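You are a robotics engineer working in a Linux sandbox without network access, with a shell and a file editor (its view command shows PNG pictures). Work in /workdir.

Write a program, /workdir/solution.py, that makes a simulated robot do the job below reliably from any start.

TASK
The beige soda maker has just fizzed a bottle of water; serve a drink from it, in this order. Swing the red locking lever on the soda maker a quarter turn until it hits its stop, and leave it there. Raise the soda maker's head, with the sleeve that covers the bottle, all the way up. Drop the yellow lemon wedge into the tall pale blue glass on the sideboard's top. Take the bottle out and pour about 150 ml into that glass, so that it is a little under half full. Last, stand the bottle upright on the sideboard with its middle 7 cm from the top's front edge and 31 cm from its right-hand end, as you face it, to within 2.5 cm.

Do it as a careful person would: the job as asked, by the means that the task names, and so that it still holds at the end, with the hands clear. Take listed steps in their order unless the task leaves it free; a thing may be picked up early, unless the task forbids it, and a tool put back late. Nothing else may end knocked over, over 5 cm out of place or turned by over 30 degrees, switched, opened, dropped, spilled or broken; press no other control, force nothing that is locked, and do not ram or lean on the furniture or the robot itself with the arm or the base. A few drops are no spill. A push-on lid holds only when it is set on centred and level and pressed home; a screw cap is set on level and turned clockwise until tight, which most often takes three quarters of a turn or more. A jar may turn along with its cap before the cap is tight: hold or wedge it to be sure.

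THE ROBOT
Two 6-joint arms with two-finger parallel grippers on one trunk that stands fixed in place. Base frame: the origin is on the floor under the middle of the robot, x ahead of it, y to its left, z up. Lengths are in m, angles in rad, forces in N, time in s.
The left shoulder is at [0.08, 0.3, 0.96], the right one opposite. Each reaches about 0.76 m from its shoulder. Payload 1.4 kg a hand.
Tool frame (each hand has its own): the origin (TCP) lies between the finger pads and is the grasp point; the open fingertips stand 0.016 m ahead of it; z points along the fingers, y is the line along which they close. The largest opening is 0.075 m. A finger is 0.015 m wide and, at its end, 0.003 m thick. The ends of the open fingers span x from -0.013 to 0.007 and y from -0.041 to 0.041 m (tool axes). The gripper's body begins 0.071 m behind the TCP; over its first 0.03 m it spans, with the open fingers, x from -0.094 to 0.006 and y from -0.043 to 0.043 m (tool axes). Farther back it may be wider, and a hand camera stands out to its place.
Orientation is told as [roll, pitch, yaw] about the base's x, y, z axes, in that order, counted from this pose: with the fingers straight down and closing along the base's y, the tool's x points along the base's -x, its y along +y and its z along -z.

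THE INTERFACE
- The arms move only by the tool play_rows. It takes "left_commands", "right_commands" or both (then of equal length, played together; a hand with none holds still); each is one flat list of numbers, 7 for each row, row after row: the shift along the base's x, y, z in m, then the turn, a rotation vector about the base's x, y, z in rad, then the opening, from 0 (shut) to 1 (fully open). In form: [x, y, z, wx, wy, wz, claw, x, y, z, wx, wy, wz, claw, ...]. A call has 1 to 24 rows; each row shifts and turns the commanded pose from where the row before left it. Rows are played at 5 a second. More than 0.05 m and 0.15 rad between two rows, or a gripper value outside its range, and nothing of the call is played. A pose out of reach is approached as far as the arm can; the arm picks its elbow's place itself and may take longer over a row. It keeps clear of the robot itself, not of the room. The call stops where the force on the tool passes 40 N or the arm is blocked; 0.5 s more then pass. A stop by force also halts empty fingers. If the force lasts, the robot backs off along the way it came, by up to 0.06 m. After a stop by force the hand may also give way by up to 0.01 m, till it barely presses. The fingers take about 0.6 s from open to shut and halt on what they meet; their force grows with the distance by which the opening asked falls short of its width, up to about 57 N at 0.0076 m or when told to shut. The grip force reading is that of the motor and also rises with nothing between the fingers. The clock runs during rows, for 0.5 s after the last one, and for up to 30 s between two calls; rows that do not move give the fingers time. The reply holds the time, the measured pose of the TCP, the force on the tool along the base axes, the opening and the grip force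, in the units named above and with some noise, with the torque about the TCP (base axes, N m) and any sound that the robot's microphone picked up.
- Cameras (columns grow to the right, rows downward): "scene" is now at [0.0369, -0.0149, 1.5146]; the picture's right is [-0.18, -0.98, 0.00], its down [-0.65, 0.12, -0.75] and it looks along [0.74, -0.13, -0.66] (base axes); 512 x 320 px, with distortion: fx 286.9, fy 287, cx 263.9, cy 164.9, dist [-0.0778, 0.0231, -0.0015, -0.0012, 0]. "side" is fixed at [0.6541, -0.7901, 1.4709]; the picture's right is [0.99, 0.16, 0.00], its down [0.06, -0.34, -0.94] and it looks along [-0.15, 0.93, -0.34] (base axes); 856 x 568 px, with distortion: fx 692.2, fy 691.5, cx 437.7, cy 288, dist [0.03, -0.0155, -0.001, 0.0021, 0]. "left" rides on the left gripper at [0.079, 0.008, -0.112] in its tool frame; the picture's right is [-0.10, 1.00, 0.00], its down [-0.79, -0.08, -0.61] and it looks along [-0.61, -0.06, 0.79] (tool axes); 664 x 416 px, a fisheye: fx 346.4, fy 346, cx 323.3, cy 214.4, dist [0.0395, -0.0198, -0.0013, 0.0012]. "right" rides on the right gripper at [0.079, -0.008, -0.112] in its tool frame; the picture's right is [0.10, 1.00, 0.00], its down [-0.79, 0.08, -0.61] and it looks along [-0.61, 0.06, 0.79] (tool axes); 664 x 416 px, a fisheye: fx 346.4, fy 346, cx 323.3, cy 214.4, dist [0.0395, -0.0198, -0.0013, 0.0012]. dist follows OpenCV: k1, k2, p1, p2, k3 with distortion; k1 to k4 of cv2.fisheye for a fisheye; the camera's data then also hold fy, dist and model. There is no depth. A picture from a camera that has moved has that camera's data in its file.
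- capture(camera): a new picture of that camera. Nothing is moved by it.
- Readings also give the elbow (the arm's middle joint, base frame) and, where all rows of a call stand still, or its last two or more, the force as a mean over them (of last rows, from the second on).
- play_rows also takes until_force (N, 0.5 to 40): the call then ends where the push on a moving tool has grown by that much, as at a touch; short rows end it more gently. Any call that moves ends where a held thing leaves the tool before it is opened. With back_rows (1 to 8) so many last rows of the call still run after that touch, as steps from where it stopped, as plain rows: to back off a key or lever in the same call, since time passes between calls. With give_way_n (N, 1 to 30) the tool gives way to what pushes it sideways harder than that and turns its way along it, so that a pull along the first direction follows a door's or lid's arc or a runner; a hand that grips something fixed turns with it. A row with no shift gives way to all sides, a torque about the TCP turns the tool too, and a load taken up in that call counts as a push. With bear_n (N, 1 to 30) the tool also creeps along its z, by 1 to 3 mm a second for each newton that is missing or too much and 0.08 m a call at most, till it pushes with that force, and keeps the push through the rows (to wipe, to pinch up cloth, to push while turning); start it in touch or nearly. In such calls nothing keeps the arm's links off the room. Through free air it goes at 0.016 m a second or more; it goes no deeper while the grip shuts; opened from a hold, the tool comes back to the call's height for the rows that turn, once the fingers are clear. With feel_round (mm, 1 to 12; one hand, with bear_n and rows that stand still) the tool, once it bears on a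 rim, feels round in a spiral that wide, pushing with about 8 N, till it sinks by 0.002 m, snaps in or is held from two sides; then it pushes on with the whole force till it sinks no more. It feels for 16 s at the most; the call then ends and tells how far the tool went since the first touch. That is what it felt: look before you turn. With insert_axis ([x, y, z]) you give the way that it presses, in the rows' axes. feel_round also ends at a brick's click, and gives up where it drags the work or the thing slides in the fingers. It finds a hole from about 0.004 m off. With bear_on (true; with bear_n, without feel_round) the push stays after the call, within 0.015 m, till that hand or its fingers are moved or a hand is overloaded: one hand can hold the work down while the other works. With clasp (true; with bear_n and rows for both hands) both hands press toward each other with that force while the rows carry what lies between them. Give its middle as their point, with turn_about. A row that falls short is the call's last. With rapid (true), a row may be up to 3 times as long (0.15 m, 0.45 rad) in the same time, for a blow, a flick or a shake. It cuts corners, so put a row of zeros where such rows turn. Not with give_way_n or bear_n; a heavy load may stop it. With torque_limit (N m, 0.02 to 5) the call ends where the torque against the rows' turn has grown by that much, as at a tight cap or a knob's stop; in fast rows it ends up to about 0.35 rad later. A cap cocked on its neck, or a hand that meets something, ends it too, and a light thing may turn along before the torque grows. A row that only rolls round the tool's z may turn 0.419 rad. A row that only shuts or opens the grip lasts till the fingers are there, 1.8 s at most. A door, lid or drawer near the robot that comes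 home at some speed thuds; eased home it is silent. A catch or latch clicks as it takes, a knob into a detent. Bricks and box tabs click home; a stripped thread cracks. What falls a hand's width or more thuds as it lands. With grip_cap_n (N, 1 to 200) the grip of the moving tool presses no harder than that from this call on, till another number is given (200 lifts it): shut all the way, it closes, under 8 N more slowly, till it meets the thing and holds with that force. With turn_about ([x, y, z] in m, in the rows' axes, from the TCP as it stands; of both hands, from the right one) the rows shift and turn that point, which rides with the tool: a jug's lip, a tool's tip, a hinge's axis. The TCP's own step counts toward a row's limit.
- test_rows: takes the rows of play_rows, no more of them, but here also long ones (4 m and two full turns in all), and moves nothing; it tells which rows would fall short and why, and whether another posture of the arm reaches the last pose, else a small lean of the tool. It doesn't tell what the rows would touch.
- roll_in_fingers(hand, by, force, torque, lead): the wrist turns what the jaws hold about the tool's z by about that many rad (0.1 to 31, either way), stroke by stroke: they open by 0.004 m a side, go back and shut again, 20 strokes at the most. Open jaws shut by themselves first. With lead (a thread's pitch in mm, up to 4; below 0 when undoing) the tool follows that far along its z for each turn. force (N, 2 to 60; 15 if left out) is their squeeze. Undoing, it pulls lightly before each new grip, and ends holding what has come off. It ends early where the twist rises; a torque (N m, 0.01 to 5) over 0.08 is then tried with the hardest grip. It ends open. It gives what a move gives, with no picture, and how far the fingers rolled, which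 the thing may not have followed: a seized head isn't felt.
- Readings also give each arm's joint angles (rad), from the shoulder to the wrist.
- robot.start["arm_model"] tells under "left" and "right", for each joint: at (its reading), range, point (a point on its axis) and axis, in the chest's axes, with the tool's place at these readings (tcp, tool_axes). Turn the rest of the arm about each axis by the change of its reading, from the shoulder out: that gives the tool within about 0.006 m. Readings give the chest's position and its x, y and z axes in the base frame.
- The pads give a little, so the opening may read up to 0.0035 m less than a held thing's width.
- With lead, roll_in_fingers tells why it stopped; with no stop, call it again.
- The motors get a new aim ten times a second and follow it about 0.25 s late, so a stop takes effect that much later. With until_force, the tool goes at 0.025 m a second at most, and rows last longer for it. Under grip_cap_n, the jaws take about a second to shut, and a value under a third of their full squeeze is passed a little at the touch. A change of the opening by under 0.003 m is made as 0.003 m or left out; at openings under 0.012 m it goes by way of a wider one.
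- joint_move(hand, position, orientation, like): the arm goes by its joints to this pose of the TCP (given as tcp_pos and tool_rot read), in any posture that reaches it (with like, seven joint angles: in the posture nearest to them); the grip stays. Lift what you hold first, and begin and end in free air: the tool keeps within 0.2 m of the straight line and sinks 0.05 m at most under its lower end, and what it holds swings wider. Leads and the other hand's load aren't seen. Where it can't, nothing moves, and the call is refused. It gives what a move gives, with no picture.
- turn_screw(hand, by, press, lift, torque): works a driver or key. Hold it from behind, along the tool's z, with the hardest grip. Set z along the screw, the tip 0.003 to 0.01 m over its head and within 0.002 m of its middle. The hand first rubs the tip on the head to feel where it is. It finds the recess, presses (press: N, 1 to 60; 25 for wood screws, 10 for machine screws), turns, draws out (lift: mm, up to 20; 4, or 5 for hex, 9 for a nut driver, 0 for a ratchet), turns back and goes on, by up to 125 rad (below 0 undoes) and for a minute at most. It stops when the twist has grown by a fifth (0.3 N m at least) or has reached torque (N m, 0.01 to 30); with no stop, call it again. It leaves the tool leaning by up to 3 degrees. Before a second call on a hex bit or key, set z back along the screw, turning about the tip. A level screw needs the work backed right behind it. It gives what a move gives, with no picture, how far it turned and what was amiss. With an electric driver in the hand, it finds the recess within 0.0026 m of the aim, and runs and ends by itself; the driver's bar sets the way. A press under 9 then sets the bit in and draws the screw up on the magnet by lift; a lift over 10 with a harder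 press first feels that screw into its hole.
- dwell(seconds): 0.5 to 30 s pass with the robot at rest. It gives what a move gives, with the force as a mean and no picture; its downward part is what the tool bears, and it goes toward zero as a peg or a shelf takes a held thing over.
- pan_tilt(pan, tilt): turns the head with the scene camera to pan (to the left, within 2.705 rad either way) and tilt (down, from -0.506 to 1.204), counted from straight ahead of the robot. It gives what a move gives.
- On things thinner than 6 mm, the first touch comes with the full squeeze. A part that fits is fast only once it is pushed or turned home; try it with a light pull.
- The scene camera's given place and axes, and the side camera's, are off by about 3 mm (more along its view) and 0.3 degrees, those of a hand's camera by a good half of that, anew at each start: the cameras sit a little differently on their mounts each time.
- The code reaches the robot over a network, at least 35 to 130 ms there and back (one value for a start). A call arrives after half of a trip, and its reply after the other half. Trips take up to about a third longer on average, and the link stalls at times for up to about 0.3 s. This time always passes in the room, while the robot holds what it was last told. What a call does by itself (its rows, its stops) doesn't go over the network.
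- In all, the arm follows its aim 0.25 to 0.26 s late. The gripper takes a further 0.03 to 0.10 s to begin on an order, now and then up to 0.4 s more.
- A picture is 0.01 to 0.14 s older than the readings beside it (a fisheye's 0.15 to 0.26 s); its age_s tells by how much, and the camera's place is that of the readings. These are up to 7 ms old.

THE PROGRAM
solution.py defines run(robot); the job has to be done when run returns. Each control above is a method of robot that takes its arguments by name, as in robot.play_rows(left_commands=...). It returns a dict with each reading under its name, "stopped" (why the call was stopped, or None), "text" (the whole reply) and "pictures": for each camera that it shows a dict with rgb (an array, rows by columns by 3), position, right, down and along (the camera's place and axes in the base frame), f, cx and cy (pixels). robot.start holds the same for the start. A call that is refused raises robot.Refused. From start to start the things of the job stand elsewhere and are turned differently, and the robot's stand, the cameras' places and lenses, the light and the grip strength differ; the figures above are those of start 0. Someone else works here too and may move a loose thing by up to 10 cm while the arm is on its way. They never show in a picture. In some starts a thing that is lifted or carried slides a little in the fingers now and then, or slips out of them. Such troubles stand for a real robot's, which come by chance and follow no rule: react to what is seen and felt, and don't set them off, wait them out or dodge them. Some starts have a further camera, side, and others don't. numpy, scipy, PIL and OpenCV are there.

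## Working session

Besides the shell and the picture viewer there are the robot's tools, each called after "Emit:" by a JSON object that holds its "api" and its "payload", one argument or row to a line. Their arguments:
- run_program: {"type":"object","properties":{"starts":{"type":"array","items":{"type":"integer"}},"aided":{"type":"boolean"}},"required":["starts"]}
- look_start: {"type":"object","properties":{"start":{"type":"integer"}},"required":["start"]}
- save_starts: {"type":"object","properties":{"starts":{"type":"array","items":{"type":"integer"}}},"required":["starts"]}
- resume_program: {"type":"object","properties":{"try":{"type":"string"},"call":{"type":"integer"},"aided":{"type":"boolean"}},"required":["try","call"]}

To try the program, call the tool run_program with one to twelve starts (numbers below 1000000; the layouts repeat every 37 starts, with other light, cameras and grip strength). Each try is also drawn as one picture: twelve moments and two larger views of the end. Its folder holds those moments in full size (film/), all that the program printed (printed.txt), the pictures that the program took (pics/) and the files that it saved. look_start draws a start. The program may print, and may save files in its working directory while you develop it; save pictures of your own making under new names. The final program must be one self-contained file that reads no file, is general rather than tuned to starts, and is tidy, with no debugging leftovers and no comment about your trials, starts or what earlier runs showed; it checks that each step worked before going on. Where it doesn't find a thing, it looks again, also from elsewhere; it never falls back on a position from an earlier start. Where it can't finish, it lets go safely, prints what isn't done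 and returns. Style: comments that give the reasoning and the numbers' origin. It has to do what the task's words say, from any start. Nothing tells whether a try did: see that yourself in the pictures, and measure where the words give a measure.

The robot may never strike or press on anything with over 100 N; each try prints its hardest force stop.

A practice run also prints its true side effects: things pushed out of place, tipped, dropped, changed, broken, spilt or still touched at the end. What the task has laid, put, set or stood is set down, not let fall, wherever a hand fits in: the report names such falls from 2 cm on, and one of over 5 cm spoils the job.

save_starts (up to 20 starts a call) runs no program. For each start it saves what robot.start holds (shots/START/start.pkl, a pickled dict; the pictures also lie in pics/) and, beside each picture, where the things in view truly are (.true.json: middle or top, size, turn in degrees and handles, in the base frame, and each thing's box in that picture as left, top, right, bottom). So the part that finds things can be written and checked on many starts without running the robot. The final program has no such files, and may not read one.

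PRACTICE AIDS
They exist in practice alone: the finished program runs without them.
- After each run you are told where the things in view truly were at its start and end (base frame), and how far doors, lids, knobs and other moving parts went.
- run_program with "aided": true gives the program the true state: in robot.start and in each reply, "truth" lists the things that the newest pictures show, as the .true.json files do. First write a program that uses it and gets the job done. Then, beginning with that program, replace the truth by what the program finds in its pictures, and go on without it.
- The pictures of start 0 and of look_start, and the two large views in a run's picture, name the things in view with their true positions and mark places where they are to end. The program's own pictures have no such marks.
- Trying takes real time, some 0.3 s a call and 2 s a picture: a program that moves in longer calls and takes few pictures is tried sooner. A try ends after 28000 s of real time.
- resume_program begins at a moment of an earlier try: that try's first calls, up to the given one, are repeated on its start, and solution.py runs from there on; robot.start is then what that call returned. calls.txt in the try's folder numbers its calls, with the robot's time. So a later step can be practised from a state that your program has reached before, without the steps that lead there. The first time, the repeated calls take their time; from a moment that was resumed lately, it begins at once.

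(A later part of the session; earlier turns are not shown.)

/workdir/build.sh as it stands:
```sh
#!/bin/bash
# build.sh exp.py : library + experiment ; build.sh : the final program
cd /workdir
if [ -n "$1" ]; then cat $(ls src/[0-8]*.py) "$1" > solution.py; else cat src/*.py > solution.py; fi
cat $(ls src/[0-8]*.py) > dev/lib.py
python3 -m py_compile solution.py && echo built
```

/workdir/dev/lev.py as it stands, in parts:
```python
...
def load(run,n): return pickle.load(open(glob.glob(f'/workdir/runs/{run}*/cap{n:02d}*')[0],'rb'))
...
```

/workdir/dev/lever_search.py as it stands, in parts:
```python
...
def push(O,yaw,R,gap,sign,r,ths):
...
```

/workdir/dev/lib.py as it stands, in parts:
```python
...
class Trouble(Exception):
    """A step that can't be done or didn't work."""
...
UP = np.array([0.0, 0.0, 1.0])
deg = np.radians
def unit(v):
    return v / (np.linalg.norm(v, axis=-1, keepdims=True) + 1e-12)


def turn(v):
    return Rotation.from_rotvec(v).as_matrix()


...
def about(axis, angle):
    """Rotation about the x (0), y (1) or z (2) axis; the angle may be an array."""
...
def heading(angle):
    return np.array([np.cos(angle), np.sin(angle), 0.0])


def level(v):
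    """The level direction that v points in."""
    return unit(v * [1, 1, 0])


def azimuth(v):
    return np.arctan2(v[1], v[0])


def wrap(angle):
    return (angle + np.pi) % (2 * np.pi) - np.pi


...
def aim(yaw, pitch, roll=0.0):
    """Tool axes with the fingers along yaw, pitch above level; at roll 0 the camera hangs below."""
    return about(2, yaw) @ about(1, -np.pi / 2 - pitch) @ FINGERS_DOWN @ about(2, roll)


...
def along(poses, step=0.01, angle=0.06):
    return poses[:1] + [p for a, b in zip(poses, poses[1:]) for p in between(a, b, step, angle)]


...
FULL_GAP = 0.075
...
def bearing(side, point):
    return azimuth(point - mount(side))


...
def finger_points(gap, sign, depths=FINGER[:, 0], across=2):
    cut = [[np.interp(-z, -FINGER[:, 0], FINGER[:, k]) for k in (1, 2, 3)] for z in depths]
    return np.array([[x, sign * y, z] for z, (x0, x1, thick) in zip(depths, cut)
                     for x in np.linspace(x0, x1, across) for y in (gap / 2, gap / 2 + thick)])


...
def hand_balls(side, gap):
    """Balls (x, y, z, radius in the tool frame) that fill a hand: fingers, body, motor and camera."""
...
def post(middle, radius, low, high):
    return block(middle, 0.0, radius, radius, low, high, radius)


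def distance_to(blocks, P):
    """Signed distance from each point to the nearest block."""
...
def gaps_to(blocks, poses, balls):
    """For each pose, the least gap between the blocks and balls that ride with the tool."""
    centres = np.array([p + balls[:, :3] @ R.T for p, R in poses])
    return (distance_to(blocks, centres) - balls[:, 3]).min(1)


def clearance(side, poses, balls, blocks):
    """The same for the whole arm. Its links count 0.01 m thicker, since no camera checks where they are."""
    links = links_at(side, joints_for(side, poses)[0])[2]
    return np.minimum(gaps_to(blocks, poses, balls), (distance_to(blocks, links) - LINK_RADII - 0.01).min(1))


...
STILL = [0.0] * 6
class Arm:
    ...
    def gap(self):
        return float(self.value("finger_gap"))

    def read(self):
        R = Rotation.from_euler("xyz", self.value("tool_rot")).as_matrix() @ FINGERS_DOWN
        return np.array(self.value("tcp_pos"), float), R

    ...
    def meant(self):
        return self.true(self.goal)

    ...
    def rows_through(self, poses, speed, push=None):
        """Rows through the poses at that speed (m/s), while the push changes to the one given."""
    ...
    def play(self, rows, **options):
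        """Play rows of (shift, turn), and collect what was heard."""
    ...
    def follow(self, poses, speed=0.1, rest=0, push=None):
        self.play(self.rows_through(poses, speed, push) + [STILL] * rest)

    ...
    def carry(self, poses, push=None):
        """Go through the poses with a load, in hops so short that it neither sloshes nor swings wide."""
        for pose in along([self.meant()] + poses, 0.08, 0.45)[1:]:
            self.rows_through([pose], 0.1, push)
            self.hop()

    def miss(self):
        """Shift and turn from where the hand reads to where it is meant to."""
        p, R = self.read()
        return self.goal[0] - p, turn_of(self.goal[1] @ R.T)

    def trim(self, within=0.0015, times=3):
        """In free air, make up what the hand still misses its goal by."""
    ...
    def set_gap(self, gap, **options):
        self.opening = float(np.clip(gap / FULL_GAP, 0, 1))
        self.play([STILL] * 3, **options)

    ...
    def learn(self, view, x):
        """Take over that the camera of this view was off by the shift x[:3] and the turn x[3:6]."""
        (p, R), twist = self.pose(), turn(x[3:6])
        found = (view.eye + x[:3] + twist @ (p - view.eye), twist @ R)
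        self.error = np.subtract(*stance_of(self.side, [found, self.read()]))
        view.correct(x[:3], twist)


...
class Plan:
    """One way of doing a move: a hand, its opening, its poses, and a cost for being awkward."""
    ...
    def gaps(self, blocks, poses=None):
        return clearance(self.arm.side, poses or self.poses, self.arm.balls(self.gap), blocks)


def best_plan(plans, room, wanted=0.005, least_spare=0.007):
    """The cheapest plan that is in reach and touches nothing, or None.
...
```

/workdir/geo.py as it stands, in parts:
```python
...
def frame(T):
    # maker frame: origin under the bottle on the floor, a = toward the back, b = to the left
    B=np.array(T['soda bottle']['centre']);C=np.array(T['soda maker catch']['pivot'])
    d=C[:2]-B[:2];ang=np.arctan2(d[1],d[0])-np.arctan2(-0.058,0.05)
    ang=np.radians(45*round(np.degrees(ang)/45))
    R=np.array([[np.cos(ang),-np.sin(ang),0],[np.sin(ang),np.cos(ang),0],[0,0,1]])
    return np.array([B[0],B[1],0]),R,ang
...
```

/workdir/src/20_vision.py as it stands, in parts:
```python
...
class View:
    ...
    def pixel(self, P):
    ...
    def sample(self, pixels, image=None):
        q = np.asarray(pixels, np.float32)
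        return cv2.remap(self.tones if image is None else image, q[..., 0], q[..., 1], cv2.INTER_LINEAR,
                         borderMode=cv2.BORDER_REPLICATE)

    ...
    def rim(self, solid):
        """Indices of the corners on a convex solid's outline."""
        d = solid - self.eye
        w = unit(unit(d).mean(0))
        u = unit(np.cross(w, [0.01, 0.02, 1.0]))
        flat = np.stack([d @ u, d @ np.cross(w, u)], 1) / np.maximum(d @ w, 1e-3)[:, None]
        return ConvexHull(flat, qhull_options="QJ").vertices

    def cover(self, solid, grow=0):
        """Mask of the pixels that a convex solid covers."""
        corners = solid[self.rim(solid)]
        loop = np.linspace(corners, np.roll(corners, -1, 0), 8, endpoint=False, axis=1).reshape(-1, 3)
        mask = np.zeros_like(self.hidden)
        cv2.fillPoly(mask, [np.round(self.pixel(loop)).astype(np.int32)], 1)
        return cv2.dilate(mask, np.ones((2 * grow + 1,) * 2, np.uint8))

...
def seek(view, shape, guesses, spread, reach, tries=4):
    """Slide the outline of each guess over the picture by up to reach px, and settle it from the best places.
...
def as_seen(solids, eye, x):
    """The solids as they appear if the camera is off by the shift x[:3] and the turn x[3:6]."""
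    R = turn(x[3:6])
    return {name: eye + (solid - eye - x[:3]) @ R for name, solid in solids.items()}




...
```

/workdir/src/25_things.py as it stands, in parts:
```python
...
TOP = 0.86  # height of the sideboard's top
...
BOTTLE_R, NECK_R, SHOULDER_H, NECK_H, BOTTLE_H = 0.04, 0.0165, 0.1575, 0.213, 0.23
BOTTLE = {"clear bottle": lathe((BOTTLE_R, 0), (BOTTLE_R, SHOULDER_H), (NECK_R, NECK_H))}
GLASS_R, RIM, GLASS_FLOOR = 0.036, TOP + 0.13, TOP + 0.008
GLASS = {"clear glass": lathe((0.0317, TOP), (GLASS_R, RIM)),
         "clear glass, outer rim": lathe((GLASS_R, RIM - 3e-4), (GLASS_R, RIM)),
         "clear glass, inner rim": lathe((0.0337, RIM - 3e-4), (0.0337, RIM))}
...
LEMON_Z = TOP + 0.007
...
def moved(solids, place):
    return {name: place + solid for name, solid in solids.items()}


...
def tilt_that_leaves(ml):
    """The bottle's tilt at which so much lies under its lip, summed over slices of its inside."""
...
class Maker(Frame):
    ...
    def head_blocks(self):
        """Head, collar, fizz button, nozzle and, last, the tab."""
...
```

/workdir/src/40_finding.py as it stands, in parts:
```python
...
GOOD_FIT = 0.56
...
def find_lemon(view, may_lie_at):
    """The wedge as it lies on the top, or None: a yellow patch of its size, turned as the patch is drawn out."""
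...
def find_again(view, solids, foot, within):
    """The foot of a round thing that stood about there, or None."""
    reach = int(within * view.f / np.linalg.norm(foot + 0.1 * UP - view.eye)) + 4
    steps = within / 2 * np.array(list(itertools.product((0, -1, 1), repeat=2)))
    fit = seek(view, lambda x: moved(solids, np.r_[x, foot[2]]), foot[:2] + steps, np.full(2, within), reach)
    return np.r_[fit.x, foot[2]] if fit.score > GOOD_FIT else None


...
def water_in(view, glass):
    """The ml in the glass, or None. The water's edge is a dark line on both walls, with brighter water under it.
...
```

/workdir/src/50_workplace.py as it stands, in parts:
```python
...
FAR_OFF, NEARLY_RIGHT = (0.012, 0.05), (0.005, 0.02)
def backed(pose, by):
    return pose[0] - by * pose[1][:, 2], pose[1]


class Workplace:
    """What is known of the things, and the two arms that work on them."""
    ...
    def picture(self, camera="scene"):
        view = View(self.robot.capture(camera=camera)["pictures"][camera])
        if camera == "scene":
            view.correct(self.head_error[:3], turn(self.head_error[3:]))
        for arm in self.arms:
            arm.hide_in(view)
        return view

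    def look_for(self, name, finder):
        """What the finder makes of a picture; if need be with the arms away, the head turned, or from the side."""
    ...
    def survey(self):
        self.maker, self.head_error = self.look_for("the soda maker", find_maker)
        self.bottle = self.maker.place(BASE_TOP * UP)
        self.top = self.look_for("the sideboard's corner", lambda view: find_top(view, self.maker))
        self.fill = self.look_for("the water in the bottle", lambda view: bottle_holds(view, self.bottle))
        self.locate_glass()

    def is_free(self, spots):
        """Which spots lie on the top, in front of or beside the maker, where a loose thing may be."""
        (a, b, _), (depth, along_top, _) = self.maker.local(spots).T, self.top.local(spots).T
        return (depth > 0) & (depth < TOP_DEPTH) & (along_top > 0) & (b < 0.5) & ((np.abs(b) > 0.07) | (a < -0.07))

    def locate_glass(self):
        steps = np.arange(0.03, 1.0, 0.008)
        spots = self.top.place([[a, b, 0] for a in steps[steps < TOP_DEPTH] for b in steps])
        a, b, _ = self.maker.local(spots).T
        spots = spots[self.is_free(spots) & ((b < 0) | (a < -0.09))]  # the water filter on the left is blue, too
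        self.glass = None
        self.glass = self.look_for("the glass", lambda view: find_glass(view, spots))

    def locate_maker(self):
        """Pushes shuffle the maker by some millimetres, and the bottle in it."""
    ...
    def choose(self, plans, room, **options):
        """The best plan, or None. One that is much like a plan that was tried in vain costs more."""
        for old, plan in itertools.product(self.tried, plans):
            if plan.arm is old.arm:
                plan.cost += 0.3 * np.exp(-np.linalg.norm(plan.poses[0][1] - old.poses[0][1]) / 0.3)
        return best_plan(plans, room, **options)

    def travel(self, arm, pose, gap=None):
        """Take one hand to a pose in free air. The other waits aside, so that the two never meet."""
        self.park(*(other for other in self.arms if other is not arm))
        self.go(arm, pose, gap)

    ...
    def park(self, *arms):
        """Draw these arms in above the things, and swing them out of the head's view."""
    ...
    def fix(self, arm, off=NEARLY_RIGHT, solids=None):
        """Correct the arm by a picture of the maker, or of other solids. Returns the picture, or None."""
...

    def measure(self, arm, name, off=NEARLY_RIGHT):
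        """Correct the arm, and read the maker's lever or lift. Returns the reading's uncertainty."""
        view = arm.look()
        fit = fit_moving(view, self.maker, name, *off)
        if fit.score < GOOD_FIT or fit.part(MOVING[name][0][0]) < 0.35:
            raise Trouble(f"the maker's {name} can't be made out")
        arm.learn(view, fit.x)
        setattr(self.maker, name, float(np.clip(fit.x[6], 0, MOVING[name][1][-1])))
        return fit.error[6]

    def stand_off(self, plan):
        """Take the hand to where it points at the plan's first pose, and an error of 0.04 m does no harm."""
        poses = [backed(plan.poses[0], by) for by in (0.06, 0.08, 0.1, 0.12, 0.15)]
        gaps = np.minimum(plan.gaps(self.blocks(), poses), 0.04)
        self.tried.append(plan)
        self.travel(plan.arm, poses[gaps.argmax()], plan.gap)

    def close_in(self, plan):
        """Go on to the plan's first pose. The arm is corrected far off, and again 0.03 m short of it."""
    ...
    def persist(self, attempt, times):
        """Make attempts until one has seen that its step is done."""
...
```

```bash
cd /workdir; cat > src/70_lemon.py <<'E'


# ---------------------------------------------------------------- the lemon wedge

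WEDGE_LENGTH, WEDGE_WIDTH = 0.044, 0.014
PINCH = np.array([0.0, 0.0, 0.011])  # where the wedge's middle is held, in the tool frame
GENTLE = 5                           # N: soft food keeps a dent from 7 N on


def wedge_balls(way):
    """The held wedge, lying along that direction of the tool frame."""
    return np.array([[*(PINCH + t * way), WEDGE_WIDTH / 2 + 0.001] for t in (-0.016, 0, 0.016)])


def pinching(spot, R, width):
    """The pose at which fingers that are this far apart touch the top on either side of the spot."""
    lowest = min((finger_points(width, sign) @ R[2]).min() for sign in (1, -1))
    return (spot - R @ PINCH) * [1, 1, 0] + (TOP - lowest) * UP, R


def pick_plans(arm, lemon):
    """The fingers close level, across the wedge or, less surely, on its ends."""
    plans, lengthwise = [], heading(lemon.yaw)
    for off, pitch, roll in itertools.product(deg(np.arange(-50, 51, 10)), deg([-85, -70, -55, -42, -30]),
                                              deg(np.arange(-90, 91, 15))):
        R = aim(bearing(arm.side, lemon.origin) + off, pitch, roll)
        slope, askew = np.arcsin(abs(R[2, 1])), np.arcsin(min(abs(level(R[:, 1]) @ lengthwise), 1))
        if slope < deg(25) and not deg(25) < askew < deg(80):
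            by_ends = askew > 1
            width = WEDGE_LENGTH if by_ends else WEDGE_WIDTH
            cost = 2 * slope ** 2 + 0.1 * abs(off) + 0.15 * abs(pitch + deg(55)) + 0.05 * abs(roll)
            cost += 0.6 + 8 * (askew - np.pi / 2) ** 2 if by_ends else 2 * askew ** 2
            p, _ = pinching(lemon.origin, R, width)
            plans.append(Plan(arm, min(width + 0.04, FULL_GAP), [(p, R), (p + 0.035 * UP, R)], cost, width=width,
                              way=np.array([0, 1.0, 0]) if by_ends else unit(lengthwise @ R * [1, 0, 1])))
    return plans


def room_to_pick(work, plan):
    (p, R), hover = plan.poses
    balls = plan.arm.balls(plan.gap)
    over_top = gaps_to(work.blocks("bottle", "base", "glass"), [(p, R)], balls[balls[:, 2] < -0.03])[0]
    return min(over_top - 0.004, plan.gaps(work.blocks("top"), [(p, R), hover, backed(hover, 0.06)]).min() - 0.004)


def plan_drop(work, arm, wedge):
    """The wedge hangs over the glass's middle, as upright as may be, with it and the fingers just above the rim."""
    plans = []
    for off, pitch in itertools.product(deg(np.arange(-30, 31, 10)), deg(np.arange(-70, 11, 10))):
        R = aim(bearing(arm.side, work.glass) + off, pitch)
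        lowest = min((wedge[:, :3] @ R[2] - wedge[:, 3]).min(), (finger_points(0.04, 1) @ R[2]).min())
        p = work.glass - R @ PINCH * [1, 1, 0] + (RIM + 0.01 - lowest) * UP
        lying = np.linalg.norm((R @ (wedge[-1, :3] - wedge[0, :3]))[:2])
        plans.append(Plan(arm, 0.04, [(p, R)], 0.2 * abs(off) + 6 * lying + 0.2 * abs(pitch + deg(20))))
    blocks = work.blocks()
    return work.choose(plans, lambda plan: plan.gaps(blocks, [plan.poses[0], backed(plan.poses[0], 0.05)]).min())


def plan_pick(work, lemon):
    """A hand that also reaches the glass comes first, since another has to pass the wedge on."""
    plans = []
    for arm in work.arms:
        drop = plan_drop(work, arm, wedge_balls(np.array([0.7, 0, 0.7])))
        for plan in pick_plans(arm, lemon):
            plan.cost += drop.cost if drop else 2.5
            plans.append(plan)
    return work.choose(plans, lambda plan: room_to_pick(work, plan), wanted=0.01)


def lemon_on_top(work, view):
    def may_lie_at(spot):
        # Seen through the glass, a wedge in it seems to lie behind it.
        return work.is_free(spot[None])[0] and not view.cover(work.glass + GLASS["clear glass"], 2)[
            tuple(np.clip(view.pixel(spot), 0, [view.width - 1, view.height - 1]).astype(int)[::-1])]

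    return find_lemon(view, may_lie_at)


def touch_down(arm, pose):
    """Lower the fingertips until the top holds them back, which shows as a lag behind their goal."""
    for depth in (0.008, 0.015, 0.022):
        arm.follow([(pose[0] - depth * UP, pose[1])], 0.05, rest=1)
        lag = -arm.miss()[0][2]
        if lag > 0.004:
            return pose[0] - (depth - lag) * UP, pose[1]
    raise Trouble("the fingers don't meet the top")


def pick_lemon(work, lemon, plan):
    arm, (_, R) = plan.arm, plan.poses[0]
    # Pointing down, the camera sees too little of the maker. So it looks at that first.
    start = backed((plan.poses[0][0] + 0.06 * UP, R), 0.05)
    views = [Plan(arm, plan.gap, [(start[0] + up * UP - back * level(work.maker.origin - start[0]), aim(yaw, deg(-30)))],
                  abs(wrap(yaw - azimuth(work.maker.place([0.05, 0, 0]) - start[0]))) ** 2 + 2 * (up + back))
             for yaw in bearing(arm.side, start[0]) + deg(np.arange(-50, 51, 10))
             for up in (0.04, 0.08, 0.13) for back in (0.03, 0.07, 0.12)]
    blocks = work.blocks()
    first = best_plan(views, lambda view: view.gaps(blocks).min() - 0.03, 0.01)
    work.tried.append(plan)
    if first:
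        work.travel(arm, first.poses[0], plan.gap)
        work.fix(arm, FAR_OFF)
    work.travel(arm, start, plan.gap)
    spot = lemon.origin
    for pose, leeway in ((None, 0.03), (lambda: pinching(spot, R, plan.width)[0] + 0.03 * UP, 0.015)):
        if pose:
            arm.follow([(pose(), R)], 0.08)
            arm.trim(0.002)
        view = arm.look()
        seen = find_lemon(view, lambda there: np.linalg.norm((there - spot)[:2]) < 0.15)
        # The camera looks at a slant, so it tells the wedge's bearing far better than its distance.
        ahead = level(spot - view.eye)
        trust = np.clip((view.eye[2] - LEMON_Z) / np.linalg.norm(spot + LEMON_Z * UP - view.eye), 0, 1)
        shift = seen and (seen.origin - spot) - (1 - trust) * ((seen.origin - spot) @ ahead) * ahead
        if not seen or np.linalg.norm(shift) > leeway:
            raise Trouble("the lemon wedge isn't where it was seen")
        spot = spot + shift
    p, _ = touch_down(arm, pinching(spot, R, plan.width))
    sink = (plan.gap - plan.width) / 2 * abs(R[2, 1])  # on a slope, the lower finger rises as it closes
    arm.follow([(p - (0.002 + sink) * UP, R)], 0.05)
    arm.set_gap(0, grip_cap_n=GENTLE)
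    arm.play([STILL] * 2)
    arm.load = wedge_balls(plan.way)
    arm.follow([(p + 0.07 * UP, R)], 0.08, rest=1)
    if abs(arm.gap() - plan.width) > 0.009 or arm.gap() < 0.007:
        raise Trouble("the fingers missed the lemon wedge")


def let_go_of_lemon(arm, gap):
    arm.load = arm.load[:0]
    arm.set_gap(gap, grip_cap_n=200)


def pass_lemon_on(work, plan):
    """Lay the wedge down where the other hand gets it, pointing the way that hand comes."""
    arm, other = plan.arm, next(arm for arm in work.arms if arm is not plan.arm)
    plans = []
    for a, b, turned in itertools.product((0.04, 0.08, 0.12), np.arange(0.1, 0.7, 0.04), deg(np.arange(-90, 91, 15))):
        spot, R = work.top.place([a, b, 0]), about(2, turned) @ plan.poses[0][1]
        yaw = azimuth(R @ plan.way)
        taking = aim(bearing(other.side, spot), deg(-50))
        spare = other.spare([pinching(spot, taking, WEDGE_WIDTH)])[0]
        cost = np.exp(-max(spare, 0) / 0.03) + np.sin(yaw - bearing(other.side, spot)) ** 2 + 0.1 * abs(turned)
        p, _ = pinching(spot, R, plan.width)
        if spare > 0.01 and distance_to(work.blocks("top"), spot + LEMON_Z * UP) > 0.06:
            plans.append(Plan(arm, plan.gap, [(p, R), (p + 0.06 * UP, R)], cost))
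    place = best_plan(plans, lambda plan: room_to_pick(work, plan), 0.01)
    if not place:
        raise Trouble("the lemon wedge can't be passed on")
    work.travel(arm, place.poses[1])
    arm.follow([(place.poses[0][0] + 0.025 * UP, place.poses[0][1])], 0.08)
    arm.trim(0.002)
    p, R = touch_down(arm, place.poses[0])
    arm.follow([(p, R)], 0.05)
    let_go_of_lemon(arm, plan.gap)
    arm.follow([(p + 0.07 * UP, R)], 0.08)


def drop_lemon(work, plan):
    """Correct the hand by the glass from a little short of it, then open the fingers over it."""
    arm, (p, R) = plan.arm, plan.poses[0]
    work.tried.append(plan)
    ahead = level(R[:, 2])
    looks = [Plan(arm, 0.02, [(work.glass - back * ahead + (RIM + up) * UP, aim(azimuth(ahead), deg(pitch)))],
                  abs(up - 0.05) + abs(back - 0.09) + 0.005 * abs(pitch + 35))
             for back in (0.09, 0.12, 0.15) for up in (0.05, 0.07, 0.09) for pitch in (-45, -35, -25)]
    blocks = work.blocks()
    look = best_plan(looks, lambda look: look.gaps(blocks).min() - 0.025, 0.01)
    if not look:
        raise Trouble("the hand can't look at the glass")
    work.travel(arm, look.poses[0])
    work.fix_by_glass(arm)
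    arm.follow([(p + 0.015 * UP - 0.04 * ahead, R)], 0.1, rest=1)
    work.fix(arm, solids=moved(GLASS, work.glass))
    arm.follow([(p + 0.01 * UP, R)], 0.05)
    arm.trim(0.003)
    arm.follow([(p, R)], 0.05, rest=1)
    if arm.gap() < 0.007:
        raise Trouble("the lemon wedge slipped out")
    let_go_of_lemon(arm, arm.gap() + 0.025)
    arm.follow([(p + 0.03 * UP - 0.08 * ahead, R)], 0.1)


def lemon_in_glass(work, view):
    """Whether the glass's foot looks yellower than its upper half, which the same wall tints the same."""
    def tone(low, high):
        pixels = view.pixel(work.glass + np.array([[x, y, z] for x in np.arange(-0.018, 0.02, 0.004)
                                                   for y in np.arange(-0.018, 0.02, 0.004) for z in (low, high)]))
        return np.percentile(view.sample(pixels[None])[0, :, 2], 90)

    return tone(TOP + 0.012, TOP + 0.025) - tone(TOP + 0.07, TOP + 0.09)


def serve_lemon(work):
    arm = next((arm for arm in work.arms if len(arm.load) and arm.gap() > 0.007), None)
    if work.tried:
        work.locate_glass()
    if not arm:
        for hand in work.arms:
            hand.load = hand.load[:0]
        lemon = work.look_for("the lemon wedge", lambda view: lemon_on_top(work, view))
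        work.pick = plan_pick(work, lemon)
        if not work.pick:
            raise Trouble("no hand gets at the lemon wedge")
        pick_lemon(work, lemon, work.pick)
        arm = work.pick.arm
    plan = plan_drop(work, arm, arm.load)
    if not plan:
        pass_lemon_on(work, work.pick)
        return False
    drop_lemon(work, plan)
    work.park(arm)
    return not lemon_on_top(work, work.picture())
E
cat > src/80_bottle.py <<'E'


# ---------------------------------------------------------------- the bottle
# Its body is wider than the jaws open, so it is held by the neck, with the fingers pointing a little up.

GRIP_PITCH = deg(8)
MOUTH = np.array([-0.009, 0.0, 0.009])    # the middle of its mouth in the tool frame
DOWNWARD = -aim(0, GRIP_PITCH)[2]          # from its mouth to its foot, likewise
HELD_BOTTLE = np.array([[*(MOUTH + (BOTTLE_H - height) * DOWNWARD), radius] for height, radius in (
    (0.03, 0.042), (0.06, 0.042), (0.09, 0.042), (0.12, 0.042), (0.15, 0.041), (0.185, 0.028), (0.215, 0.018))])
WANTED = 150.0                             # ml
GOAL = [0.07, 0.31, TOP]                   # from the top's front edge and from its right-hand end
# While it tilts (degrees), how far its mouth is short of the glass's middle and above the rim.
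POUR_PATH = np.array([[0, 0.12, 0.16], [30, 0.06, 0.15], [55, 0.03, 0.11], [72, 0.018, 0.07], [79, 0.014, 0.05],
                      [83, 0.013, 0.045]])
SAG = deg(1.5)                             # by how much the pads let it tilt less than the hand does


def weight(work):
    return 0.0098 * (work.fill + 60) * UP  # the empty bottle weighs about 60 g


def holding(foot, yaw):
    R = aim(yaw, GRIP_PITCH)
    return foot + BOTTLE_H * UP - R @ MOUTH, R


def pouring(glass, yaw, hand, tilt):
    """The hand rolls to its left (hand 1) or right. It is turned that way, too, so that its camera sees the glass."""
    out = heading(yaw + hand * np.pi / 2)
    short, high = (np.interp(np.degrees(tilt), POUR_PATH[:, 0], POUR_PATH[:, k]) for k in (1, 2))
    R = turn(tilt * np.cross(UP, out)) @ aim(yaw + hand * deg(25), GRIP_PITCH)
    return glass - short * out + (RIM + high) * UP - R @ MOUTH, R


def room_with_bottle(arm, poses, blocks):
    return clearance(arm.side, poses, np.vstack([hand_balls(arm.side, 0.035), HELD_BOTTLE]), blocks).min()


def plan_pour(work, arm):
    plans = [Plan(arm, 0.035, [pouring(work.glass, yaw, hand, tilt) for tilt in deg([0, 15, 30, 45, 60, 75, 92])],
                  0.3 * abs(off), yaw=yaw, hand=hand)
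             for off in deg(np.arange(-50, 51, 10)) for yaw in [bearing(arm.side, work.glass) + off] for hand in (1, -1)]
    blocks, glass = work.blocks("bottle", "glass"), [post(work.glass, GLASS_R, TOP, RIM)]
    return work.choose(plans, lambda plan: min(room_with_bottle(arm, plan.poses, blocks) - 0.01,
                                               room_with_bottle(arm, plan.poses[:4], glass)),
                       wanted=0.012, least_spare=0.015)


def plan_stand(work, arm, foot):
    plans = [Plan(arm, FULL_GAP, [holding(foot + up * UP, yaw) for up in (0, 0.05)], 0.3 * abs(off), yaw=yaw)
             for off in deg(np.arange(-50, 51, 10)) for yaw in [bearing(arm.side, foot) + off]]
    blocks = work.blocks("bottle", "top")
    return work.choose(plans, lambda plan: min(
        room_with_bottle(arm, plan.poses, blocks),
        plan.gaps(blocks, [backed(plan.poses[0], by) for by in (0, 0.05, 0.1)]).min()), wanted=0.01, least_spare=0.012)


def plan_take(work):
    """Under the nozzle it has 0.007 m to rise, so it slides out first. A hand that can also pour comes first."""
    foot, plans = work.bottle, []
    inside = foot[2] > TOP + 0.005
    for arm in work.arms:
        then = plan_pour(work, arm) if work.poured == 0 else plan_stand(work, arm, work.top.place(GOAL))
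        for off, out in itertools.product(deg(np.arange(-50, 51, 10)), deg(np.arange(-45, 46, 15)) if inside else [0]):
            yaw = bearing(arm.side, foot) + off
            back = -heading(work.maker.yaw + out)
            steps = [0.035 * back, 0.12 * back + 0.035 * UP] if inside else [0.01 * UP, 0.05 * UP]
            cost = (then.cost if then else 2.5) + 0.3 * abs(off) + 0.15 * abs(wrap(work.maker.yaw + out - yaw)) * inside
            plans.append(Plan(arm, FULL_GAP, [holding(foot + step, yaw) for step in [0 * UP] + steps], cost, yaw=yaw))
    blocks, above = work.blocks("bottle", "base", "top", "head"), work.maker.head_blocks()

    def room(plan):
        way_in, way_out = [backed(plan.poses[0], by) for by in (0, 0.03, 0.06, 0.1)], along(plan.poses, 0.02)
        return min(plan.gaps(blocks + above, way_in).min(), room_with_bottle(plan.arm, way_out, blocks),
                   gaps_to(above, way_out, hand_balls(plan.arm.side, 0.035)).min())

    return work.choose(plans, room, wanted=0.008, least_spare=0.012)


def take_bottle(work):
    plan = plan_take(work)
    if not plan:
        raise Trouble("no hand gets at the bottle")
    arm, heavy = plan.arm, weight(work)
    work.stand_off(plan)
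    work.close_in(plan)
    arm.set_gap(0, grip_cap_n=200)
    if abs(arm.gap() - 2 * NECK_R) > 0.005:
        arm.set_gap(FULL_GAP)
        raise Trouble("the fingers missed the bottle's neck")
    # The soft arm is told to bear the weight, and somewhat more against its own friction.
    arm.goal, arm.load, arm.push_at, work.bottle = arm.read(), HELD_BOTTLE, MOUTH + 0.15 * DOWNWARD, None
    offset, rows = arm.meant()[0] - plan.poses[0][0], []
    for (p, R), speed, share in zip(plan.poses, (0.03, 0.04, 0.08), (0.89, 1.07, 1.22)):
        rows += arm.rows_through([(p + offset, R)], speed, share * heavy)
    arm.play(rows)


def pour(work, plan):
    arm = plan.arm

    def tilt_to(tilt, push=None):
        arm.carry([pouring(work.glass, plan.yaw, plan.hand, tilt)], push)

    def water():
        """The time, and the ml in the glass if they can be seen. The picture also keeps the mouth over the glass."""
        view, solids = arm.look(), moved(GLASS, work.glass)
        fit = seek(view, lambda x: as_seen(solids, view.eye, x), np.zeros((1, 6)), np.repeat([0.003, 0.012], 3), 16, 2)
        if fit.score > GOOD_FIT - 0.06:
            arm.learn(view, fit.x)
        return arm.readings["time_s"], water_in(view, work.glass) if fit.score > GOOD_FIT - 0.06 else None

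    work.tried.append(plan)
    onset = tilt_that_leaves(work.fill) + SAG
    steps = [tilt for tilt in deg([30, 55]) if tilt < onset - deg(20)]
    work.travel(arm, plan.poses[0])
    try:
        for tilt in steps + [onset - deg(14)]:
            tilt_to(tilt)
        work.fix_by_glass(arm)
        tilt_to(onset - deg(7))
        arm.trim(0.005, 2)
        full, tilt = work.fill + work.poured, onset - deg(2)
        # By the bottle's shape, a degree lets out some 33 ml, over about 2 s. The tilt is known only to a
        # degree or so, so it grows slowly, and what is seen in the glass tells when to stop.
        most = tilt_that_leaves(full - WANTED) + SAG + deg(1.2)
        for _ in range(3):
            seen = []
            for _ in range(25):
                tilt_to(tilt)
                seen.append(water())
                (t0, before), (t1, now) = seen[-2:][0], seen[-1]
                rate = np.clip((now - before) / (t1 - t0), 0, 30) if now and before and t1 > t0 else 15
                if now and now - 5 + 0.7 * rate > WANTED - 5:  # running water stands 2 mm, or 5 ml, too high
                    break
                if not now and tilt >= most and len(seen) > 3 and seen[-4][1] is None and t1 - reached > 4:
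                    break
                if tilt < most:
                    reached = t1
                if not now:
                    tilt = min(tilt + deg(1.5 if tilt < onset else 0.7), most)
                elif now + 2.5 * rate < WANTED + 10:
                    tilt += deg(0.6)
            tilt_to(tilt - deg(8))
            arm.robot.dwell(seconds=0.7)
            work.poured = water()[1] or (now or WANTED)
            if work.poured > WANTED - 15:
                break
            tilt -= deg(0.3)
        work.fill = full - work.poured
    finally:
        if arm.push.any():
            for tilt in steps[::-1] + [0]:
                tilt_to(tilt, 1.25 * weight(work))


def stand_bottle(work, plan):
    arm, (p, R) = plan.arm, plan.poses[0]
    work.travel(arm, plan.poses[1])
    work.fix(arm, FAR_OFF)
    arm.carry([(p + 0.02 * UP, R)])
    arm.trim(0.006, 2)
    work.fix(arm)
    # With the push taken off, the bottle's own weight sets it down.
    down = (p - 0.002 * UP, R)
    arm.play([row for push in (arm.push, 1.5 * UP, -0.5 * UP) for row in arm.rows_through([down], 0.04, push)] + [STILL])
    p, R = arm.pose()
    work.bottle, arm.load = (p + R @ MOUTH) * [1, 1, 0] + TOP * UP, arm.load[:0]
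    arm.set_gap(FULL_GAP)
    arm.follow([(p - 0.1 * level(R[:, 2]) + 0.02 * UP, R)], 0.1, push=0 * UP)


def plan_pass_on(work, arm):
    """A place to stand the bottle for the other hand, apart from where it is to end."""
    other = next(hand for hand in work.arms if hand is not arm)
    spots = [work.top.place([a, b, TOP]) for a in (0.06, 0.09, 0.12) for b in np.arange(0.08, 0.7, 0.03)]
    blocks, plans = work.blocks("top"), []
    for foot in spots:
        if np.linalg.norm(foot - work.top.place(GOAL)) > 0.055 and distance_to(blocks, foot + 0.01 * UP) > 0.06:
            plans += [(plan_stand(work, arm, foot), plan_stand(work, other, foot))]
    plans = [pair for pair in plans if all(pair)]
    return min(plans, key=lambda pair: pair[0].cost + pair[1].cost)[0] if plans else None


def locate_bottle(work):
    was, work.bottle = work.bottle, work.bottle
    work.bottle = work.look_for("the bottle", lambda view: find_again(view, BOTTLE, was, 0.05))


def holder(work):
    return next((arm for arm in work.arms if arm.push.any()), None)


def pour_drink(work):
    if work.tried:
        work.locate_glass()
    if not holder(work):
        take_bottle(work)
    arm = holder(work)
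    plan = plan_pour(work, arm)
    if plan:
        pour(work, plan)
        return work.poured > WANTED - 30
    plan = plan_pass_on(work, arm)
    if not plan:
        raise Trouble("the bottle can't be brought to the glass")
    stand_bottle(work, plan)
    work.park(arm)
    locate_bottle(work)
    return False


def put_bottle_down(work):
    goal = work.top.place(GOAL)
    if not holder(work):
        take_bottle(work)
    arm = holder(work)
    plan = plan_stand(work, arm, goal) or plan_pass_on(work, arm)
    if not plan:
        raise Trouble("the bottle can't be brought to its place")
    stand_bottle(work, plan)
    work.park(arm)
    locate_bottle(work)
    return np.linalg.norm(work.bottle - goal) < 0.016
E
python3 - <<'E'
s=open('/workdir/src/50_workplace.py').read()
s=s.replace('''    def measure(self, arm''','''    def fix_by_glass(self, arm):
        """Correct the arm by the glass. A correction that is too large for the arm means that the glass was moved."""
        error, before = arm.error, arm.pose()[0]
        if not self.fix(arm, FAR_OFF, moved(GLASS, self.glass)) or np.linalg.norm(arm.pose()[0] - before) > 0.035:
            arm.error = error
            raise Trouble("the glass isn't where it was seen")

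    def measure(self, arm''')
open('/workdir/src/50_workplace.py','w').write(s)
E
cat > src/90_run.py <<'E'


# ---------------------------------------------------------------- the job

def run(robot):
    work = Workplace(robot)
    steps = [("swing the lever", swing_lever, 5), ("raise the head", raise_head, 5),
             ("drop the lemon wedge into the glass", serve_lemon, 5), ("pour the drink", pour_drink, 4),
             ("stand the bottle in its place", put_bottle_down, 3)]
    try:
        work.survey()
        while steps:
            work.persist(*steps[0][1:])
            if steps.pop(0)[1] is raise_head:
                work.park(*work.arms)
                work.locate_maker()
                work.locate_glass()
    except Trouble as trouble:
        print(f"Not done: {'; '.join(step[0] for step in steps)}. Reason: {trouble}.")
E
./build.sh
```

```text
built
```

```bash
cd /workdir; ls; wc -l src/*.py; cat build.sh; cat src/0*.py src/10_geom.py
```

```text
__pycache__
build.sh
dev
geo.py
mont.py
pics
runs
shots
solution.py
src
start0
tab.py
v
  216 src/10_geom.py
  270 src/20_vision.py
  112 src/25_things.py
  235 src/30_arm.py
  177 src/40_finding.py
  212 src/50_workplace.py
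  170 src/60_maker.py
  213 src/70_lemon.py
  225 src/80_bottle.py
   19 src/90_run.py
 1849 total
#!/bin/bash
# build.sh exp.py : library + experiment ; build.sh : the final program
cd /workdir
if [ -n "$1" ]; then cat $(ls src/[0-8]*.py) "$1" > solution.py; else cat src/*.py > solution.py; fi
cat $(ls src/[0-8]*.py) > dev/lib.py
python3 -m py_compile solution.py && echo built
import functools
import itertools

import cv2
import numpy as np
from scipy.ndimage import gaussian_filter, maximum_filter
from scipy.spatial import ConvexHull
from scipy.spatial.transform import Rotation


class Trouble(Exception):
    """A step that can't be done or didn't work."""


# ---------------------------------------------------------------- small geometry

UP = np.array([0.0, 0.0, 1.0])
deg = np.radians


def unit(v):
    return v / (np.linalg.norm(v, axis=-1, keepdims=True) + 1e-12)


def turn(v):
    return Rotation.from_rotvec(v).as_matrix()


def turn_of(R):
    return Rotation.from_matrix(R).as_rotvec()


def about(axis, angle):
    """Rotation about the x (0), y (1) or z (2) axis; the angle may be an array."""
    c, s = np.cos(angle), np.sin(angle)
    R = np.zeros(np.shape(angle) + (3, 3))
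    i, j = (axis + 1) % 3, (axis + 2) % 3
    R[..., axis, axis], R[..., i, i], R[..., j, j], R[..., j, i], R[..., i, j] = 1, c, c, s, -s
    return R


def heading(angle):
    return np.array([np.cos(angle), np.sin(angle), 0.0])


def level(v):
    """The level direction that v points in."""
    return unit(v * [1, 1, 0])


def azimuth(v):
    return np.arctan2(v[1], v[0])


def wrap(angle):
    return (angle + np.pi) % (2 * np.pi) - np.pi


FINGERS_DOWN = np.diag([-1.0, 1.0, -1.0])


def aim(yaw, pitch, roll=0.0):
    """Tool axes with the fingers along yaw, pitch above level; at roll 0 the camera hangs below."""
    return about(2, yaw) @ about(1, -np.pi / 2 - pitch) @ FINGERS_DOWN @ about(2, roll)


def between(a, b, step=0.01, angle=0.06):
    """Poses (place, axes) on the straight way from a to b, without a."""
    d, w = b[0] - a[0], turn_of(b[1] @ a[1].T)
    n = max(1, int(np.ceil(max(np.linalg.norm(d) / step, np.linalg.norm(w) / angle))))
    return [(a[0] + d * k / n, turn(w * k / n) @ a[1]) for k in range(1, n + 1)]


def along(poses, step=0.01, angle=0.06):
    return poses[:1] + [p for a, b in zip(poses, poses[1:]) for p in between(a, b, step, angle)]


# ---------------------------------------------------------------- the arms' kinematics and shape
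# Lengths and ranges are those of robot.start["arm_model"], without its idle third joint.

SIDE = {"left": 1.0, "right": -1.0}
UPPER_ARM, FOREARM, FOREARM_KINK, WRIST = 0.264, 0.2522, 0.240, 0.0741
WRIST_TO_TCP = np.array([0.0441, 0.0, 0.1662])
JOINT_LOW = np.array([-2.583, -1.536, 0.035, -1.536, 0.035, -2.059])
JOINT_HIGH = np.array([3.019, 2.059, 3.054, 1.536, 3.107, 2.059])
FULL_GAP = 0.075


def mount(side):
    return np.array([0.06, 0.3 * SIDE[side], 0.96])


def bearing(side, point):
    return azimuth(point - mount(side))


def stance_of(side, poses):
    """Each pose as the arm's swing, the knuckle's reach and height, and the wrist's pitch, yaw and roll."""
    P, R = np.array([p[0] for p in poses]), np.array([p[1] for p in poses])
    W = P - R @ WRIST_TO_TCP - mount(side)
    swing = np.arctan2(W[:, 1], W[:, 0])
    R = about(2, -swing) @ R
    x, z = R[:, :, 0], R[:, :, 2]
    tip = (np.arctan2(z[:, 0], z[:, 2]) + np.pi / 2) % (2 * np.pi) - np.pi / 2
    x0 = np.stack([np.cos(tip), 0 * tip, -np.sin(tip)], 1)
    return np.stack([swing, np.hypot(W[:, 0], W[:, 1]) - WRIST * np.sin(tip), W[:, 2] - WRIST * np.cos(tip), tip,
                     np.arcsin(np.clip(z[:, 1], -1, 1)),
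                     np.arctan2((x * np.cross(z, x0)).sum(1), (x * x0).sum(1))], 1)


def poses_of(side, stances):
    swing, r, h, tip, yaw, roll = np.transpose(stances)
    R = about(2, swing) @ about(1, tip) @ about(0, -yaw) @ about(2, roll)
    r, h = r + WRIST * np.sin(tip), h + WRIST * np.cos(tip)
    return list(zip(mount(side) + np.stack([r * np.cos(swing), r * np.sin(swing), h], 1) + R @ WRIST_TO_TCP, R))


def joints_for(side, poses):
    """Joint angles (elbow up) for each pose, and the spare reach in m (below 0: out of reach)."""
    s, (swing, r, h, tip, yaw, roll) = SIDE[side], stance_of(side, poses).T
    span = np.hypot(r - 0.02, h)
    bend = np.arccos(np.clip((span ** 2 - UPPER_ARM ** 2 - FOREARM ** 2) / (2 * UPPER_ARM * FOREARM), -1, 1))
    lean = np.arctan2(r - 0.02, h) - np.arctan2(FOREARM * np.sin(bend), UPPER_ARM + FOREARM * np.cos(bend))
    Q = np.stack([-s * swing, lean, bend + FOREARM_KINK, tip - lean - bend - FOREARM_KINK,
                  np.pi / 2 + s * yaw, -s * roll], 1)
    # A radian short of a joint's end counts like 0.1 m of reach.
    spare = np.minimum(UPPER_ARM + FOREARM - span, 0.1 * np.minimum(Q - JOINT_LOW, JOINT_HIGH - Q).min(1))
    return Q, spare


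def links_at(side, Q):
    """The TCP's places and axes for rows of joint angles, and balls that fill the arm up to the wrist."""
    s, Q = SIDE[side], np.atleast_2d(Q)
    swing = about(2, -s * Q[:, 0])

    def ray_at(angle):
        return (swing @ np.stack([np.sin(angle), 0 * angle, np.cos(angle)], 1)[..., None])[..., 0]

    tip = Q[:, 1] + Q[:, 2] + Q[:, 3]
    shoulder = mount(side) + 0.02 * swing[:, :, 0]
    elbow = shoulder + UPPER_ARM * ray_at(Q[:, 1])
    knuckle = elbow + FOREARM * ray_at(Q[:, 1] + Q[:, 2] - FOREARM_KINK)
    wrist = knuckle + WRIST * ray_at(tip)
    R = swing @ about(1, tip) @ about(0, -s * (Q[:, 4] - np.pi / 2)) @ about(2, -s * Q[:, 5])
    heel, outward = elbow + 0.06 * ray_at(Q[:, 1] + Q[:, 2] - np.pi / 2), ray_at(tip - np.pi / 2)
    balls = [shoulder + (elbow - shoulder) * t for t in (0.35, 0.55, 0.75, 1.0)]
    balls += [heel + (knuckle - heel) * t for t in np.linspace(0, 1, 7)]
    balls += [(knuckle + wrist) / 2, wrist + 0.045 * outward, wrist + 0.07 * outward]
    return wrist + R @ WRIST_TO_TCP, R, np.stack(balls, 1)


# Radii of those balls, measured in pictures: upper arm, elbow, forearm, wrist and its motor.
LINK_RADII = np.array([0.04] * 3 + [0.055] + [0.04] * 7 + [0.038, 0.04, 0.04])
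# Sections of a finger, measured likewise: z, x from, x to, thickness. It is a tapering plate.
FINGER = np.array([[0.016, -0.009, 0.006, 0.003], [-0.012, -0.028, 0.008, 0.007],
                   [-0.055, -0.060, 0.011, 0.024], [-0.080, -0.075, 0.011, 0.024]])


def finger_points(gap, sign, depths=FINGER[:, 0], across=2):
    cut = [[np.interp(-z, -FINGER[:, 0], FINGER[:, k]) for k in (1, 2, 3)] for z in depths]
    return np.array([[x, sign * y, z] for z, (x0, x1, thick) in zip(depths, cut)
                     for x in np.linspace(x0, x1, across) for y in (gap / 2, gap / 2 + thick)])


def inside_finger(local):
    """How far points of the tool frame lie within the fingers' outline, seen along the line of closing."""
    x, z = local[..., 0], local[..., 2]
    x0, x1 = (np.interp(-z, -FINGER[:, 0], FINGER[:, k]) for k in (1, 2))
    return np.minimum(np.minimum(0.83 * (x - x0), x1 - x), FINGER[0, 0] - z)  # that edge slants by 34 degrees


@functools.lru_cache(None)
def hand_balls(side, gap):
    """Balls (x, y, z, radius in the tool frame) that fill a hand: fingers, body, motor and camera."""
    depths = [0.016, 0.004, -0.012, -0.026, -0.04, -0.055, -0.07]
    balls = [[*p, 0.001] for sign in (1, -1) for p in finger_points(gap, sign, depths, 3)]
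    balls += [[x, y, -0.086, 0.016] for x in (-0.079, -0.056, -0.032, -0.009) for y in (-0.028, 0, 0.028)]
    balls += [[-0.044, 0, z, 0.036] for z in (-0.115, -0.145, -0.175)]
    balls += [[x, 0.005 * SIDE[side], -0.122, 0.009] for x in (0.0, 0.017, 0.034, 0.051, 0.068)]
    return np.array(balls + [[0.086, 0.008 * SIDE[side], -0.12, 0.021]])


# ---------------------------------------------------------------- what is in the way

def block(middle, yaw, half_a, half_b, low, high, corner=0.0):
    """An upright box with rounded upright edges, as a row of numbers."""
    return [middle[0], middle[1], yaw, half_a, half_b, low, high, corner]


def post(middle, radius, low, high):
    return block(middle, 0.0, radius, radius, low, high, radius)


def distance_to(blocks, P):
    """Signed distance from each point to the nearest block."""
    x, y, yaw, half_a, half_b, low, high, corner = np.asarray(blocks).T
    dx, dy = P[..., 0, None] - x, P[..., 1, None] - y
    a = np.abs(dx * np.cos(yaw) + dy * np.sin(yaw)) - half_a + corner
    b = np.abs(dy * np.cos(yaw) - dx * np.sin(yaw)) - half_b + corner
    flat = np.hypot(np.maximum(a, 0), np.maximum(b, 0)) + np.minimum(np.maximum(a, b), 0) - corner
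    tall = np.maximum(low - P[..., 2, None], P[..., 2, None] - high)
    return (np.hypot(np.maximum(flat, 0), np.maximum(tall, 0)) + np.minimum(np.maximum(flat, tall), 0)).min(-1)


def gaps_to(blocks, poses, balls):
    """For each pose, the least gap between the blocks and balls that ride with the tool."""
    centres = np.array([p + balls[:, :3] @ R.T for p, R in poses])
    return (distance_to(blocks, centres) - balls[:, 3]).min(1)


def clearance(side, poses, balls, blocks):
    """The same for the whole arm. Its links count 0.01 m thicker, since no camera checks where they are."""
    links = links_at(side, joints_for(side, poses)[0])[2]
    return np.minimum(gaps_to(blocks, poses, balls), (distance_to(blocks, links) - LINK_RADII - 0.01).min(1))

cat: 'src/0*.py': No such file or directory
```

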